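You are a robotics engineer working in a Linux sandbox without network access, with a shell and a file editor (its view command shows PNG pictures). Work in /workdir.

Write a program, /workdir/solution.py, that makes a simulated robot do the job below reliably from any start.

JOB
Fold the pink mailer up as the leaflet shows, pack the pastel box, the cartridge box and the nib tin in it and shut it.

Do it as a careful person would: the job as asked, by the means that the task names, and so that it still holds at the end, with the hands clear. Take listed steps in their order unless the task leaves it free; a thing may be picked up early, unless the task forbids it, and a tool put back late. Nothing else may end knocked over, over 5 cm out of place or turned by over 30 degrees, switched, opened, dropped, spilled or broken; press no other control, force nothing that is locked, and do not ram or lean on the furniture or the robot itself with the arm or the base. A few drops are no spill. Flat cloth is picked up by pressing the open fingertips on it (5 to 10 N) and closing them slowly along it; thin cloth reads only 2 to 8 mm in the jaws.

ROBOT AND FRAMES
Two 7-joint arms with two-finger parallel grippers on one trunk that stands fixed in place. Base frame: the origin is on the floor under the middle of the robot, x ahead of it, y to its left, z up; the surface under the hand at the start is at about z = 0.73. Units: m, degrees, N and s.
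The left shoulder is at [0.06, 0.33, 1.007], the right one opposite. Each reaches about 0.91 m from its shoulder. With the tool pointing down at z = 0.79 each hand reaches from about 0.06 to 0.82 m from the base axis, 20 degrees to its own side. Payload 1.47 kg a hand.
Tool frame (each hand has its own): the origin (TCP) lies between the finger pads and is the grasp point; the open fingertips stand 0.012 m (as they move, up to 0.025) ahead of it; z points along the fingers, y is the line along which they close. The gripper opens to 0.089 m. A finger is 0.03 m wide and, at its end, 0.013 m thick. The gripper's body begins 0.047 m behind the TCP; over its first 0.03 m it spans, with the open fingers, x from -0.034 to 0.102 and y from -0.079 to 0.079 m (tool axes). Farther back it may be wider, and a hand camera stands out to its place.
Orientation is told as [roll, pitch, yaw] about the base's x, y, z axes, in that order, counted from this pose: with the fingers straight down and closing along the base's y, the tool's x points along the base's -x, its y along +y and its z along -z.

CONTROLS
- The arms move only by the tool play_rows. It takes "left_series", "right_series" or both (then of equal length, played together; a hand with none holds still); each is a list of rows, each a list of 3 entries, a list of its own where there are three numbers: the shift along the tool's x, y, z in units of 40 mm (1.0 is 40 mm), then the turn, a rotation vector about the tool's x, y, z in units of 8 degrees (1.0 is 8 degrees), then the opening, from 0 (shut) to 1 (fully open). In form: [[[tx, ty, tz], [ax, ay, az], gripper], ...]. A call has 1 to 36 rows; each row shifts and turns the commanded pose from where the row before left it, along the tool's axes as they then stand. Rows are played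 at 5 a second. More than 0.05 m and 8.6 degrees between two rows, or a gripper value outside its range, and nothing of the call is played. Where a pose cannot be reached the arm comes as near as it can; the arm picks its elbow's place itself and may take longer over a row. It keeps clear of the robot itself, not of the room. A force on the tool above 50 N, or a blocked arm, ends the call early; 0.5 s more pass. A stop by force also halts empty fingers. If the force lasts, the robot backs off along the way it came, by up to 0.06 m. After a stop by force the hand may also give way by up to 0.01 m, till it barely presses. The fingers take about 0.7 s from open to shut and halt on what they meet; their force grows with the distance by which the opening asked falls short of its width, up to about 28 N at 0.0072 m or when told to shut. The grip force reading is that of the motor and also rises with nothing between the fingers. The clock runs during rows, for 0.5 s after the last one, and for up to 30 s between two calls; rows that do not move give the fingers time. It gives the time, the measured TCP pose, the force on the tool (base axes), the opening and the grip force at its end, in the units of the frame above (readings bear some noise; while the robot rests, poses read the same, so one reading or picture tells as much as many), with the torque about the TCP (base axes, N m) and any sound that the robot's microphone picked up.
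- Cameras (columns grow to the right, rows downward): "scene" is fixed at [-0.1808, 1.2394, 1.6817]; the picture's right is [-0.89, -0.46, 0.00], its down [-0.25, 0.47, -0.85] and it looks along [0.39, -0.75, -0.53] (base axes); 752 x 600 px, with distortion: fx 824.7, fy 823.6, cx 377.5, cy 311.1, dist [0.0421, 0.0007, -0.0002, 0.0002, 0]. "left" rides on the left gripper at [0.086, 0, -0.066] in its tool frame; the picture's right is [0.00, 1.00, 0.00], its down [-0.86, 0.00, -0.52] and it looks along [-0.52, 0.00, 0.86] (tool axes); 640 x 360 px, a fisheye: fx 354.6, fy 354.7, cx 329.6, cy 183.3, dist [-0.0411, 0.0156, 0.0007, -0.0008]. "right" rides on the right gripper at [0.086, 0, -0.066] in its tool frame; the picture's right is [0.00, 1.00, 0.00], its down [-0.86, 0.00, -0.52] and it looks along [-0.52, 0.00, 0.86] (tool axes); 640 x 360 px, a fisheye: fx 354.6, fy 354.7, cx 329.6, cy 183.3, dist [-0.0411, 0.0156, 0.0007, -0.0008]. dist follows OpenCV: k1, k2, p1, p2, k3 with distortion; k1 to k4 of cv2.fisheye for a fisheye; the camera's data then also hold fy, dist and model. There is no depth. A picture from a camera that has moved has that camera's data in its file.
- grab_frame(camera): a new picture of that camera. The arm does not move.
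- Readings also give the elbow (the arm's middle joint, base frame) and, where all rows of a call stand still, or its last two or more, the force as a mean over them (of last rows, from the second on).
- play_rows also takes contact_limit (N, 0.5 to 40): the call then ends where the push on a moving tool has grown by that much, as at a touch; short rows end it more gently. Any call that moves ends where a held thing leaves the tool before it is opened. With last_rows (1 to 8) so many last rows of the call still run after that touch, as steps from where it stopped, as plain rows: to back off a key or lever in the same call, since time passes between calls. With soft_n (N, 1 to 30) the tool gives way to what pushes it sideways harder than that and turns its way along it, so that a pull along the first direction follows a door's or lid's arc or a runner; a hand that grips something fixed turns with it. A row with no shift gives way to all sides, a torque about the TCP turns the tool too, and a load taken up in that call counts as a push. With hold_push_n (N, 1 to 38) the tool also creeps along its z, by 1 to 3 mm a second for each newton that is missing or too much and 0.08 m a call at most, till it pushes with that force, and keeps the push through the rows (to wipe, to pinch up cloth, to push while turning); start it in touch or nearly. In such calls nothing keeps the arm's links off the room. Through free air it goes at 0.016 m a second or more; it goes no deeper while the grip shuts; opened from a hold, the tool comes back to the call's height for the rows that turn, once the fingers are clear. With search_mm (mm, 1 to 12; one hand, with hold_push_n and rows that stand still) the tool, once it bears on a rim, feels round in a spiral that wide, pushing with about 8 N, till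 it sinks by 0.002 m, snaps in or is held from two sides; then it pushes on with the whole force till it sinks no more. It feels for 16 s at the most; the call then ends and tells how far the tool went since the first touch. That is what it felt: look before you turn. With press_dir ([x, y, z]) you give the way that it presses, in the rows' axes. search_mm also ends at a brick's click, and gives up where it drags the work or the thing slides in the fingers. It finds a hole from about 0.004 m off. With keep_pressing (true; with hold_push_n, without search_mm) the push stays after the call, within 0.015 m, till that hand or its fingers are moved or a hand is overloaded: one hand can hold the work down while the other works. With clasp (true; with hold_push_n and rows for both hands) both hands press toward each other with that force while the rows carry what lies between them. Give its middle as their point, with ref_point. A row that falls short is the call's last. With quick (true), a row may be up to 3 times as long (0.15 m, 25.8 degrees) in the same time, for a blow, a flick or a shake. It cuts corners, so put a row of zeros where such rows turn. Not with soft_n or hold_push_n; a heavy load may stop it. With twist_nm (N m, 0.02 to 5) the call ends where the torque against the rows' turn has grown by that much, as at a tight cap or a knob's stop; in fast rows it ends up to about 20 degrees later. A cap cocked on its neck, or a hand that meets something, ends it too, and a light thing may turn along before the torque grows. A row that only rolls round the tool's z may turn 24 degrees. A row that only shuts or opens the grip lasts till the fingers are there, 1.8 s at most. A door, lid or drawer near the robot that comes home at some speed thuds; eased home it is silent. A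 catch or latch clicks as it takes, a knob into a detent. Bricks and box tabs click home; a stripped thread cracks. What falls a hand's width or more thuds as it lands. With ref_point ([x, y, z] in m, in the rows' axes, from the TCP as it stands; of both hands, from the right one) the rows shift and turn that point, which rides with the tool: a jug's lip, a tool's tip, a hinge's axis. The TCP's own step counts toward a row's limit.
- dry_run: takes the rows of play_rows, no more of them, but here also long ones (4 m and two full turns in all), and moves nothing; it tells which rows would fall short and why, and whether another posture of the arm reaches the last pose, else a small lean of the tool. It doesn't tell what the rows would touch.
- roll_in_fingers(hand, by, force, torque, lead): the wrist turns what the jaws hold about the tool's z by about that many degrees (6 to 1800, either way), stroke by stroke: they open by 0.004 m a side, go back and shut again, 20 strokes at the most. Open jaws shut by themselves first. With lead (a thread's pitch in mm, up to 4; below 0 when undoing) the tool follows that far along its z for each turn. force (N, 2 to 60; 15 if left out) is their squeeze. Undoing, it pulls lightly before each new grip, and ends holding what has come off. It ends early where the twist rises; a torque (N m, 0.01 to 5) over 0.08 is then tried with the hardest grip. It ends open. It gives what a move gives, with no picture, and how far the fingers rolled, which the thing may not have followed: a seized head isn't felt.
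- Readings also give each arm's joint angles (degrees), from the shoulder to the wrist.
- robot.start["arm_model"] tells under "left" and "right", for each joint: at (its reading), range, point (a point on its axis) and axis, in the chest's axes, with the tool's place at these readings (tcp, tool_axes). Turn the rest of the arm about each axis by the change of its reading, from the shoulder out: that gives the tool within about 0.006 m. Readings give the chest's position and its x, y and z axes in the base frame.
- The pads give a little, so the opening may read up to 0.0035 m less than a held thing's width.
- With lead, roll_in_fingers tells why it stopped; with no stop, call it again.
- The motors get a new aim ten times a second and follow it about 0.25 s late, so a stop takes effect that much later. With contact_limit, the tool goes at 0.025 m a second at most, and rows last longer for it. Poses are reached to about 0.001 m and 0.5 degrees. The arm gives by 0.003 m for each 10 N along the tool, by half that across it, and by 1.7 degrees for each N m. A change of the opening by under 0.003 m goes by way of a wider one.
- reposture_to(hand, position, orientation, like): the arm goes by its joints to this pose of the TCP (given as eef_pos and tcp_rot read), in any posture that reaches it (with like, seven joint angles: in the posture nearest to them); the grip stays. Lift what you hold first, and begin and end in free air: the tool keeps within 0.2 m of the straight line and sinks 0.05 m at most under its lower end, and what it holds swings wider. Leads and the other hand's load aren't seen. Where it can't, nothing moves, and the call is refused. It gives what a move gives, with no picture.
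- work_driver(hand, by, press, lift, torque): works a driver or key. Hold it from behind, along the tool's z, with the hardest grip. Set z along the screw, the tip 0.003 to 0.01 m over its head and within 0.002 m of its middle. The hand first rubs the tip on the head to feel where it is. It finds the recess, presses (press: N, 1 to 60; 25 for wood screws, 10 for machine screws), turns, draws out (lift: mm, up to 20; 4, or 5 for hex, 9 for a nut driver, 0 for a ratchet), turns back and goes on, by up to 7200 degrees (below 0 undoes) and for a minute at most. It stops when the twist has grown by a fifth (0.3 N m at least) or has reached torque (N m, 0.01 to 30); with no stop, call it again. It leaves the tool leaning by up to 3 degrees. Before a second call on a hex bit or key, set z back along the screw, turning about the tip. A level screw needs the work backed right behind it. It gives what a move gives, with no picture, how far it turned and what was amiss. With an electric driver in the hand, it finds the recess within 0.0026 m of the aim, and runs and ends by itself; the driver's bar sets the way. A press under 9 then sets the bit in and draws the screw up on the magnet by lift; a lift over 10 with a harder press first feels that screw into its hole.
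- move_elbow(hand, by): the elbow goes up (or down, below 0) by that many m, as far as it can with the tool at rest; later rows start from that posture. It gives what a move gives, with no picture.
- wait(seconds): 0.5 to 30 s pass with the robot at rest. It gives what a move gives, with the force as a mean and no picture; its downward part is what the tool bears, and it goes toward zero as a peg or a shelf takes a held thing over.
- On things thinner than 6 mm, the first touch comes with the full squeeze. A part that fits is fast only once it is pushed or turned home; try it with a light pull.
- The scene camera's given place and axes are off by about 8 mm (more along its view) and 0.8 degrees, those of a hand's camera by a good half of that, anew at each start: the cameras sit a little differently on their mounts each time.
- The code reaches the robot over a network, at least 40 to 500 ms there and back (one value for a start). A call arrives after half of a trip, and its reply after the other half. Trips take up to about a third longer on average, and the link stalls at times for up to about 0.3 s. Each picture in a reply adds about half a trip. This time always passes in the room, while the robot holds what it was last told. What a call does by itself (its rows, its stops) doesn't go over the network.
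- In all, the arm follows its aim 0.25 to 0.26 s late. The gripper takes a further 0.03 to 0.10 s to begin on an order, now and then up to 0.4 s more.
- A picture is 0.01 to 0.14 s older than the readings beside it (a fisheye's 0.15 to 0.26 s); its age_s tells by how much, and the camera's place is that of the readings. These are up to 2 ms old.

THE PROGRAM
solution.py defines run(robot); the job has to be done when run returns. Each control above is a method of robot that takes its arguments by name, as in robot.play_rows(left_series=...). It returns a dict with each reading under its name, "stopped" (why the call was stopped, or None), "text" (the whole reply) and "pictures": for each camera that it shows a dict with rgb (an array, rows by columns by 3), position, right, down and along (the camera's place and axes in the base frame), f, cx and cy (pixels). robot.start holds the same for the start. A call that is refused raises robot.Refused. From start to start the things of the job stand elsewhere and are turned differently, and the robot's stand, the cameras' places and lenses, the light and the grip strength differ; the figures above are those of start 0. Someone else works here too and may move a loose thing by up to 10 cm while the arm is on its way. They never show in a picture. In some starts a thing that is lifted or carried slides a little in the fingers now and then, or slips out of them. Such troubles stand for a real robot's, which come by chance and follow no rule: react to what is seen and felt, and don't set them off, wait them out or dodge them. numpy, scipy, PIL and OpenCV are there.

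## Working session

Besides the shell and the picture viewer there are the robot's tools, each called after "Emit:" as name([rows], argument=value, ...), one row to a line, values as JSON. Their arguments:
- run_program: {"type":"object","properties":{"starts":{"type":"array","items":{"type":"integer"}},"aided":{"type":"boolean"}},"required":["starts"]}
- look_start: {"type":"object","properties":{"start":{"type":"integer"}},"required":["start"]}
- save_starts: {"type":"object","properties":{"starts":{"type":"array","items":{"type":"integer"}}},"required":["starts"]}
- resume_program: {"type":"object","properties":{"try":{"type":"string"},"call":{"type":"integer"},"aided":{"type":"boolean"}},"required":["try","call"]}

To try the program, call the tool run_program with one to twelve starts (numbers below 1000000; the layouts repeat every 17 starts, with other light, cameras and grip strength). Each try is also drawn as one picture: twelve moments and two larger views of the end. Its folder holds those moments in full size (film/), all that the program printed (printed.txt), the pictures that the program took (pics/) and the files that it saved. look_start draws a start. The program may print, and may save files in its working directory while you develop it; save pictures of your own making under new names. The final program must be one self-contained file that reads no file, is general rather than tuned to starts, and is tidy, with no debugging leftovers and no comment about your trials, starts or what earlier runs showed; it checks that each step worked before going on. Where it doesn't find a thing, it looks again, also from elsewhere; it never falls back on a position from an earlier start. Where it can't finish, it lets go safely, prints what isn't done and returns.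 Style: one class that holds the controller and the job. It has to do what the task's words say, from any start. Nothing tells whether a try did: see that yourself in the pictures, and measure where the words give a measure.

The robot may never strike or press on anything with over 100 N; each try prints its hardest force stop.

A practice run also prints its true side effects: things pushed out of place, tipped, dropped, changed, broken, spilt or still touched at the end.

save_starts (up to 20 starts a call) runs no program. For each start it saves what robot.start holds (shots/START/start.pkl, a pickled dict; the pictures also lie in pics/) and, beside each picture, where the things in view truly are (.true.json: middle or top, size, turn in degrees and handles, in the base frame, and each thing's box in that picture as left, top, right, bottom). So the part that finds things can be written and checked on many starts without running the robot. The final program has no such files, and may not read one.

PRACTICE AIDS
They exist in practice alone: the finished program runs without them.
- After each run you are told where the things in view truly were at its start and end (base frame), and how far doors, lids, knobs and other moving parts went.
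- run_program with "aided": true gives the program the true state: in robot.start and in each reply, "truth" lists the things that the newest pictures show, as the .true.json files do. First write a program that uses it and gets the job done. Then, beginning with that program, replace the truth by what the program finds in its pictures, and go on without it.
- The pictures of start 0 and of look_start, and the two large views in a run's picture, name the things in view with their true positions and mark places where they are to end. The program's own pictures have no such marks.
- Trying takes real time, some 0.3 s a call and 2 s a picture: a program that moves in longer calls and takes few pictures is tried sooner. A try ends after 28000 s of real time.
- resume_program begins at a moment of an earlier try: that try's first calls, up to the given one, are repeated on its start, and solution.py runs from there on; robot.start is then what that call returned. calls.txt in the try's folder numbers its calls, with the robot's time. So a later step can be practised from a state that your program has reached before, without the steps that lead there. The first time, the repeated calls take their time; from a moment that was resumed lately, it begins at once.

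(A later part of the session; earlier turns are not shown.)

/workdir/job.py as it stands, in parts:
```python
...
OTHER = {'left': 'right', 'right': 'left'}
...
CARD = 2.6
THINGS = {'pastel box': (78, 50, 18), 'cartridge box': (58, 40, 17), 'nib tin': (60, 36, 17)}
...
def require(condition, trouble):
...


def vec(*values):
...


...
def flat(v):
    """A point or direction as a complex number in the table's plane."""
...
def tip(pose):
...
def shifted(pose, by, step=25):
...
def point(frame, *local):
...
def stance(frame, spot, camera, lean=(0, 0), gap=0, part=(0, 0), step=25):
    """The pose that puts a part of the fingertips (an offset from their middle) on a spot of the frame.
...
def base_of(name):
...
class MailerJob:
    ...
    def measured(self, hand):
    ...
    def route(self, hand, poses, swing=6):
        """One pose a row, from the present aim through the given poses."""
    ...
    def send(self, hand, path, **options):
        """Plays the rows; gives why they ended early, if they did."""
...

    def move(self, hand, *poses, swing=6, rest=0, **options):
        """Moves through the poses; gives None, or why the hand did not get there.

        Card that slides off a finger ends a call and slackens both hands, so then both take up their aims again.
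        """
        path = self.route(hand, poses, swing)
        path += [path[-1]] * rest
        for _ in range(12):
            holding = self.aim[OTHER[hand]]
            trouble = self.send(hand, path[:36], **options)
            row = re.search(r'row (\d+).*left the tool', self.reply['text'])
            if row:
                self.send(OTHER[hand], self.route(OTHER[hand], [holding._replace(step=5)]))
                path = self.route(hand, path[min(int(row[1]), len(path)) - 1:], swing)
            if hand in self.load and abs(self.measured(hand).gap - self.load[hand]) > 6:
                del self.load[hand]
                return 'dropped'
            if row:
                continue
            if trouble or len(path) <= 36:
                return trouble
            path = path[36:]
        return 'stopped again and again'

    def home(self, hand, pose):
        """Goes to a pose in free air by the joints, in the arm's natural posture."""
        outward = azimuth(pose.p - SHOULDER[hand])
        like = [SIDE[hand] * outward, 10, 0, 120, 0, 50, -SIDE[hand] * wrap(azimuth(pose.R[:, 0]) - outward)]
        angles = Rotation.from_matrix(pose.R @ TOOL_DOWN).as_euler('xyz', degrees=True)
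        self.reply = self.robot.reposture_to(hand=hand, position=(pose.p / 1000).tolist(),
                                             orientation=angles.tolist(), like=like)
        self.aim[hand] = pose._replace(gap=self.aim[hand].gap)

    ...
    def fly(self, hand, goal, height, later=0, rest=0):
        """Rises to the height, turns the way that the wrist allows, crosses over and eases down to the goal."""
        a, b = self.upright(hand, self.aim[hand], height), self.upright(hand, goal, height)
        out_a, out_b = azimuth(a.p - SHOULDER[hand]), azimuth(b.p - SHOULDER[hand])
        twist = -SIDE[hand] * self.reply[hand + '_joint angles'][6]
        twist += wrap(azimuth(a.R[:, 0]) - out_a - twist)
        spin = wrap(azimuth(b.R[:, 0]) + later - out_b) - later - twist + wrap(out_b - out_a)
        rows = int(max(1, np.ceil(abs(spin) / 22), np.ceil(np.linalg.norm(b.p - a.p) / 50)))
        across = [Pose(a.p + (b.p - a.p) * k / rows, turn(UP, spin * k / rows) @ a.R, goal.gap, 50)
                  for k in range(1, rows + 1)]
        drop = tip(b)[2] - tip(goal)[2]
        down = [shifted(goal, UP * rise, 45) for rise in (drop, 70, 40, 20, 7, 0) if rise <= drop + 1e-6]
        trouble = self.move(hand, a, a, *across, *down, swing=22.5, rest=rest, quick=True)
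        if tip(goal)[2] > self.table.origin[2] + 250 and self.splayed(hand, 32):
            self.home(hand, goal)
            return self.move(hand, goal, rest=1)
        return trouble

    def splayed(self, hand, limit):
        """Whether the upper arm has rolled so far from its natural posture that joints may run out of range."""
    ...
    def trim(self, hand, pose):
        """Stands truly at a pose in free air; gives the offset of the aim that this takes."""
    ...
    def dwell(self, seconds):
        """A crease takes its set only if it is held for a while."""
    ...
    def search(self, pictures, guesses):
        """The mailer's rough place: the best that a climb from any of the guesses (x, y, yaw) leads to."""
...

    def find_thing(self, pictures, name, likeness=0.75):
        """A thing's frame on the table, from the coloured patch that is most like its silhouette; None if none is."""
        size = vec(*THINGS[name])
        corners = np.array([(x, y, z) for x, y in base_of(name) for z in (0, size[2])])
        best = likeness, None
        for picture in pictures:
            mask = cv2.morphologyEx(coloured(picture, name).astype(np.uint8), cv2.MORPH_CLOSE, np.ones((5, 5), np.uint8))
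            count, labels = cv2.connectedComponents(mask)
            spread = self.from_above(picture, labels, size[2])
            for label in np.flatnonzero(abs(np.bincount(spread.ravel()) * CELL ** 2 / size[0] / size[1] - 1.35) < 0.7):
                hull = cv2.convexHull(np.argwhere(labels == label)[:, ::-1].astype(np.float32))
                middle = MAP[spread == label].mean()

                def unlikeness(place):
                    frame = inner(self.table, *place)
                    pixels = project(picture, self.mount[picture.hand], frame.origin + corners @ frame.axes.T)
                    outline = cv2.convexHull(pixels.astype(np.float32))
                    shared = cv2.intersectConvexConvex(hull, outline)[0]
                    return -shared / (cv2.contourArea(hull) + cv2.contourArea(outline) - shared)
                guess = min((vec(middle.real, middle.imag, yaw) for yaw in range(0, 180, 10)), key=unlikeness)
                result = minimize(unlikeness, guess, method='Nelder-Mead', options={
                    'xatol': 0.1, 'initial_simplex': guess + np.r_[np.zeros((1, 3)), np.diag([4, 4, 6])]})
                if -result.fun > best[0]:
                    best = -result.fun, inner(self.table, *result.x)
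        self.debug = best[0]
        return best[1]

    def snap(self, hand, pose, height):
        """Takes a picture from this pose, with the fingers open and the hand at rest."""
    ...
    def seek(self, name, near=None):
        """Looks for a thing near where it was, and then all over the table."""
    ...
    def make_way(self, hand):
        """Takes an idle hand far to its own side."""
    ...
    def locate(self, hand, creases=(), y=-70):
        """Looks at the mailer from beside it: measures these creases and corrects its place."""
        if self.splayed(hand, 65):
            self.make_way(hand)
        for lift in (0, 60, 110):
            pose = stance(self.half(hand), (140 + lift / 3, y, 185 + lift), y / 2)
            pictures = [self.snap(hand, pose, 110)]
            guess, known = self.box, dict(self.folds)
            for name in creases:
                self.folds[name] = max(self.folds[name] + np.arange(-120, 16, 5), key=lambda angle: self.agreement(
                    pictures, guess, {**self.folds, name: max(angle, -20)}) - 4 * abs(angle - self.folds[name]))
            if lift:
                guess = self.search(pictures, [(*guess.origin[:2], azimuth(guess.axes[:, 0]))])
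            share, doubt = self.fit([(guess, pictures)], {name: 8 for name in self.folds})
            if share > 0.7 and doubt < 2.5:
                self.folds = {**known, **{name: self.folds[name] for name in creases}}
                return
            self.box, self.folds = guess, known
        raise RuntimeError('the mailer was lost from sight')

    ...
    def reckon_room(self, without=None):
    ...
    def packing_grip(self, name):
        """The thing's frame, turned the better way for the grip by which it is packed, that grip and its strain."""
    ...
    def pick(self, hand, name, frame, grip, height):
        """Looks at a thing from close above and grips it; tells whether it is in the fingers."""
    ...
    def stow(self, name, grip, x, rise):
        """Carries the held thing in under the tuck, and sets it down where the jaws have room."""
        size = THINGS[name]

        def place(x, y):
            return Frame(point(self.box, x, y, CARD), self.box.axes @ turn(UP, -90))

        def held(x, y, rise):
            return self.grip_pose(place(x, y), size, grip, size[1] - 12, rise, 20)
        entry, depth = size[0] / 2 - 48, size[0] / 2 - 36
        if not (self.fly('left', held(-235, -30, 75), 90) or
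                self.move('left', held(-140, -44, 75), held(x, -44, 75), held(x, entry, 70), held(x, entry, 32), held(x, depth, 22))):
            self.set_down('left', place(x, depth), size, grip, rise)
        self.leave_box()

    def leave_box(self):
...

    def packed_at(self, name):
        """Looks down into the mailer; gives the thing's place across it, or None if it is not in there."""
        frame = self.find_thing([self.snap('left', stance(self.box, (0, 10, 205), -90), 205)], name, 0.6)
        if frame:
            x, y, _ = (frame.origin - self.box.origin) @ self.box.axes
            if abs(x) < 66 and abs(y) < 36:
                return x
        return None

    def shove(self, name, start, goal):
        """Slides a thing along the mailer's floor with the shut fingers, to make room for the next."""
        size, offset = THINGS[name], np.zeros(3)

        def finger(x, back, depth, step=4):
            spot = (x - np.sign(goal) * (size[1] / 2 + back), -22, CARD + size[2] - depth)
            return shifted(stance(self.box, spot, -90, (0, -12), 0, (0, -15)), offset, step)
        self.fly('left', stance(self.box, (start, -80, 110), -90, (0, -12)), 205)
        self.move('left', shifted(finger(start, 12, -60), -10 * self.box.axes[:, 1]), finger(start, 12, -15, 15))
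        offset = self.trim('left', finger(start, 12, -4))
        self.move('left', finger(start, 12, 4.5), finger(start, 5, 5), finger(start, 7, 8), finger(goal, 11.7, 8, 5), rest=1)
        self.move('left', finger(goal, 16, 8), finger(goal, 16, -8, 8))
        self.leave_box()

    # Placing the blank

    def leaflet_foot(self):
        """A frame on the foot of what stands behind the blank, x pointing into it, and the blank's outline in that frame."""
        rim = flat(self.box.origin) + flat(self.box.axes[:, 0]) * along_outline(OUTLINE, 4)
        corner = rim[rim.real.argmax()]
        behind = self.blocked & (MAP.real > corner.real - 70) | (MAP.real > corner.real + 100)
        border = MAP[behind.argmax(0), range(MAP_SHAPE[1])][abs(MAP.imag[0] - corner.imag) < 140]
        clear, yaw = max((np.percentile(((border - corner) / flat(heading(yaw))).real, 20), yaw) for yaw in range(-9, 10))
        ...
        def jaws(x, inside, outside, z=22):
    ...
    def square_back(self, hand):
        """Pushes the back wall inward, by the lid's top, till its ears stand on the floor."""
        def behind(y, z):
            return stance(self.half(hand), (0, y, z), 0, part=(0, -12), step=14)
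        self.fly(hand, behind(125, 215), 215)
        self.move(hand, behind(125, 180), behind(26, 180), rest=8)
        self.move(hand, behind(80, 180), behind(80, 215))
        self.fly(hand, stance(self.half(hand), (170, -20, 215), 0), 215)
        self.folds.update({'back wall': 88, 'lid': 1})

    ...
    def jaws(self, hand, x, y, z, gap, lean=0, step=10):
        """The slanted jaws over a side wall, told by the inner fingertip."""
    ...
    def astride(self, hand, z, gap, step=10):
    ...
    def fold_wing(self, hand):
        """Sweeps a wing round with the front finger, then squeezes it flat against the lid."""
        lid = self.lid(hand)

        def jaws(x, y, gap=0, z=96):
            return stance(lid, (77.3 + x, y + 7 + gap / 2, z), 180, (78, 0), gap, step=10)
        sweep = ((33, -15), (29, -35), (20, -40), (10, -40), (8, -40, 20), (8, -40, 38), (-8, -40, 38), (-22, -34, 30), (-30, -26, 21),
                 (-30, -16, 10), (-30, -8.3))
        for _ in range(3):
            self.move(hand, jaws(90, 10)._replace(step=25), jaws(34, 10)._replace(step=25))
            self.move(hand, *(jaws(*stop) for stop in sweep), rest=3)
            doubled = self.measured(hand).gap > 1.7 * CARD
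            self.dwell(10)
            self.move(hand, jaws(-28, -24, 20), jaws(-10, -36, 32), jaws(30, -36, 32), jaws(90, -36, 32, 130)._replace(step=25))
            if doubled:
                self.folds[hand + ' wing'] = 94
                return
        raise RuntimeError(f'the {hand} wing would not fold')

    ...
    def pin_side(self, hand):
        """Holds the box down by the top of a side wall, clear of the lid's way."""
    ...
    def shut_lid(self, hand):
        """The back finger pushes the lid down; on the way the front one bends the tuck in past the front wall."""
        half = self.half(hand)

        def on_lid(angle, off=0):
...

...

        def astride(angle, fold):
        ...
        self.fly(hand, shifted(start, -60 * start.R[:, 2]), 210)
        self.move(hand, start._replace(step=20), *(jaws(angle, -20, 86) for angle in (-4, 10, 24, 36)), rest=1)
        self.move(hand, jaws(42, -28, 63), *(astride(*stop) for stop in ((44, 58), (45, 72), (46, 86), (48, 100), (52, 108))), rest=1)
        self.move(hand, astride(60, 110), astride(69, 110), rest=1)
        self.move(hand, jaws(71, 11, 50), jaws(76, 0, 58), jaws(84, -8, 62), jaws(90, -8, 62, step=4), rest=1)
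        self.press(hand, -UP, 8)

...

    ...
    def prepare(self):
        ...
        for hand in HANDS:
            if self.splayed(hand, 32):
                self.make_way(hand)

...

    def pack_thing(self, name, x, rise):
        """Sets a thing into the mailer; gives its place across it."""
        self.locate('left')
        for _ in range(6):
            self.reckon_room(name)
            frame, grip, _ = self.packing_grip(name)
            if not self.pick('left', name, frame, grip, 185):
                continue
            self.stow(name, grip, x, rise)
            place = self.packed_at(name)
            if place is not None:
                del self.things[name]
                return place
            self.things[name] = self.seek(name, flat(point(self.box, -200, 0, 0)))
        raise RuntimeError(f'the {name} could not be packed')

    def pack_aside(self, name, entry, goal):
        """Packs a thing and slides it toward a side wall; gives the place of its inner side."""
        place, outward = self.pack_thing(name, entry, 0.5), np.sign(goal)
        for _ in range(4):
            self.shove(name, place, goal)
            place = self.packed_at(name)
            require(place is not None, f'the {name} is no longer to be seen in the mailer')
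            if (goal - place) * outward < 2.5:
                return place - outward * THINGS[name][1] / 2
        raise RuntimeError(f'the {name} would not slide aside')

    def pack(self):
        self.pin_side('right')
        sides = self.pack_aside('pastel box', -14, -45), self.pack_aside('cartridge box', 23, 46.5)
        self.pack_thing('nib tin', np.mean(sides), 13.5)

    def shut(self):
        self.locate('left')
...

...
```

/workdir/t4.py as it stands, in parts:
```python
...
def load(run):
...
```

```bash
cd /workdir; python - <<'EOF'
s=open('job.py').read()
def rep(a,b,n=1):
    global s
    assert s.count(a)==n,(a,s.count(a))
    s=s.replace(a,b)
a=s.index("    def move(self, hand"); b=s.index("    def home(self")
s=s[:a]+'''    def move(self, hand, *poses, swing=6, rest=0, **options):
        """Moves through the poses; gives None, or why the hand did not get there.

        Any stop slackens both hands, so a holding hand then takes up its aim again. The move goes on where card only slid
        off a finger, and once after a jolt from a loose thing.
        """
        path, jolts = self.route(hand, poses, swing), 0
        path += [path[-1]] * rest
        for _ in range(12):
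            holding = self.aim[OTHER[hand]]
            trouble = self.send(hand, path[:36], **options)
            stopped, text = self.reply['stopped'], self.reply['text']
            if stopped and OTHER[hand] in self.busy:
                self.send(OTHER[hand], self.route(OTHER[hand], [holding._replace(step=5)]))
            if hand in self.load and abs(self.measured(hand).gap - self.load[hand]) > 6:
                del self.load[hand]
                return 'dropped'
            row = re.search(r'row (\\d+).*(left the tool|after the stop\\);)', text) if stopped else None
            jolts += bool(row) and row[2] != 'left the tool'
            if row and jolts < 2:
                remaining = path[min(int(row[1]), len(path)) - 1:]
                path = self.route(hand, [remaining[0]._replace(step=min(8, remaining[0].step))], swing) + remaining[1:]
            elif stopped or len(path) <= 36:
                return trouble
            else:
                path = self.route(hand, path[36:], swing)
        return 'stopped again and again'

'''+s[b:]
rep("self.splayed(hand, 32):\n            self.home","self.splayed(hand, 24):\n            self.home")
rep("if self.splayed(hand, 65):","if self.splayed(hand, 55):")
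rep("""            if self.splayed(hand, 32):
                self.make_way(hand)""","""            if self.splayed(hand, 40):
                self.make_way(hand)""")
rep("""        if tip(goal)[2] > self.table.origin[2] + 250 and self.splayed(hand, 24):
            self.home(hand, goal)
            return self.move(hand, goal, rest=1)
        return trouble
""","""        if tip(goal)[2] > self.table.origin[2] + 270 and self.splayed(hand, 24 if abs(goal.p[1]) > 400 else 45):
            self.home(hand, goal)
        return trouble
""")
rep("behind(125, 215), 215)","behind(112, 215), 215)")
rep("self.move(hand, behind(125, 180), behind(26, 180), rest=8)","self.move(hand, behind(112, 180), behind(26, 180), rest=8)")
rep("""            self.move(hand, *(jaws(*stop) for stop in sweep), rest=3)
            doubled = self.measured(hand).gap > 1.7 * CARD
            self.dwell(10)
""","""            self.move(hand, *(jaws(*stop) for stop in sweep), rest=7)
            doubled = self.measured(hand).gap > 1.7 * CARD
""")
rep("""        self.move(hand, start._replace(step=20), *(jaws(angle, -20, 86) for angle in (-4, 10, 24, 36)), rest=1)
        self.move(hand, jaws(42, -28, 63), *(astride(*stop) for stop in ((44, 58), (45, 72), (46, 86), (48, 100), (52, 108))), rest=1)
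        self.move(hand, astride(60, 110), astride(69, 110), rest=1)
""","""        self.move(hand, start._replace(step=20), *(jaws(angle, -20, 86) for angle in (-4, 10, 24)), jaws(38, -27, 86),
                  jaws(52, -30, 86), jaws(52, -26, 62), rest=3)
        self.move(hand, *(astride(*stop) for stop in ((52, 58), (52, 72), (52, 86), (53, 100), (55, 108))), rest=2)
        self.move(hand, astride(62, 110), astride(70, 110), rest=1)
""")
rep("def find_thing(self, pictures, name, likeness=0.75):","def find_thing(self, pictures, name, likeness=0.75, rise=0):")
rep("for z in (0, size[2])])","for z in (rise, rise + size[2])])")
a=s.index("    def packed_at(self"); b=s.index("    # Placing the blank")
s=s[:a]+'''    def packed_at(self, name):
        """Looks down into the mailer; gives from where to where a thing reaches across it, or None if it is not in there."""
        frame = self.find_thing([self.snap('left', stance(self.box, (0, 10, 205), -90), 205)], name, 0.6, CARD)
        if frame:
            corners = np.array([point(frame, x, y, 0) - self.box.origin for x, y in base_of(name)]) @ self.box.axes
            if all(abs(corners.mean(0)[:2]) < (66, 36)):
                return vec(corners[:, 0].min(), corners[:, 0].max())
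        return None

    def shove(self, name, start, goal):
        """Slides a thing's inner side from start to goal with the shut fingers, turned so that their taper meets it squarely."""
        offset, outward = np.zeros(3), np.sign(goal - start)

        def finger(x, back, depth, step=4):
            spot = (x - outward * back, -20, CARD + THINGS[name][2] - depth)
            return shifted(stance(self.box, spot, -90 - 6 * outward, (0, -12), 0, (0, -15)), offset, step)
        self.fly('left', stance(self.box, (min(start, 0), -80, 110), -90, (0, -12)), 205)
        self.move('left', shifted(finger(start, 9, -60), -10 * self.box.axes[:, 1]), finger(start, 9, -15, 15))
        offset = self.trim('left', finger(start, 9, -4))
        self.move('left', finger(start, 9, 4.5), finger(start, 2, 5), finger(start, 4, 8), finger(goal, 10, 8, 5), rest=1)
        self.move('left', finger(goal, 15, 8), finger(goal, 15, -8, 8))
        self.leave_box()

'''+s[b:]
rep("entry, depth = size[0] / 2 - 48, size[0] / 2 - 36","entry, depth = size[0] / 2 - 48, min(3, size[0] / 2 - 32)")
a=s.index("    def pack_thing(self"); b=s.index("    def shut(self)")
s=s[:a]+'''    def pack_thing(self, name, x, rise):
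        """Sets a thing into the mailer; gives from where to where it reaches across it."""
        self.locate('left')
        for _ in range(6):
            self.reckon_room(name)
            frame, grip, _ = self.packing_grip(name)
            if not self.pick('left', name, frame, grip, 185):
                continue
            self.stow(name, grip, x, rise)
            span = self.packed_at(name)
            if span is not None:
                del self.things[name]
                return span
            self.things[name] = self.seek(name, flat(point(self.box, -200, 0, 0)))
        raise RuntimeError(f'the {name} could not be packed')

    def pack_aside(self, name, entry, goal):
        """Packs a thing and slides it outward till its inner side is at the goal; gives where that side is."""
        span, inner_side = self.pack_thing(name, entry, 0.5), int(goal < 0)
        for _ in range(4):
            self.shove(name, span[inner_side], goal)
            span = self.packed_at(name)
            require(span is not None, f'the {name} is no longer to be seen in the mailer')
            if (goal - span[inner_side]) * np.sign(goal) < 3.5:
                return span[inner_side]
        raise RuntimeError(f'the {name} would not slide aside')

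    def pack(self):
        self.pin_side('right')
        sides = self.pack_aside('pastel box', -14, -19.5), self.pack_aside('cartridge box', 23, 27)
        self.pack_thing('nib tin', np.mean(sides), 13.5)

'''+s[b:]
open('job.py','w').write(s)
EOF
python -c "import dev"
```

```text
(no output)
```

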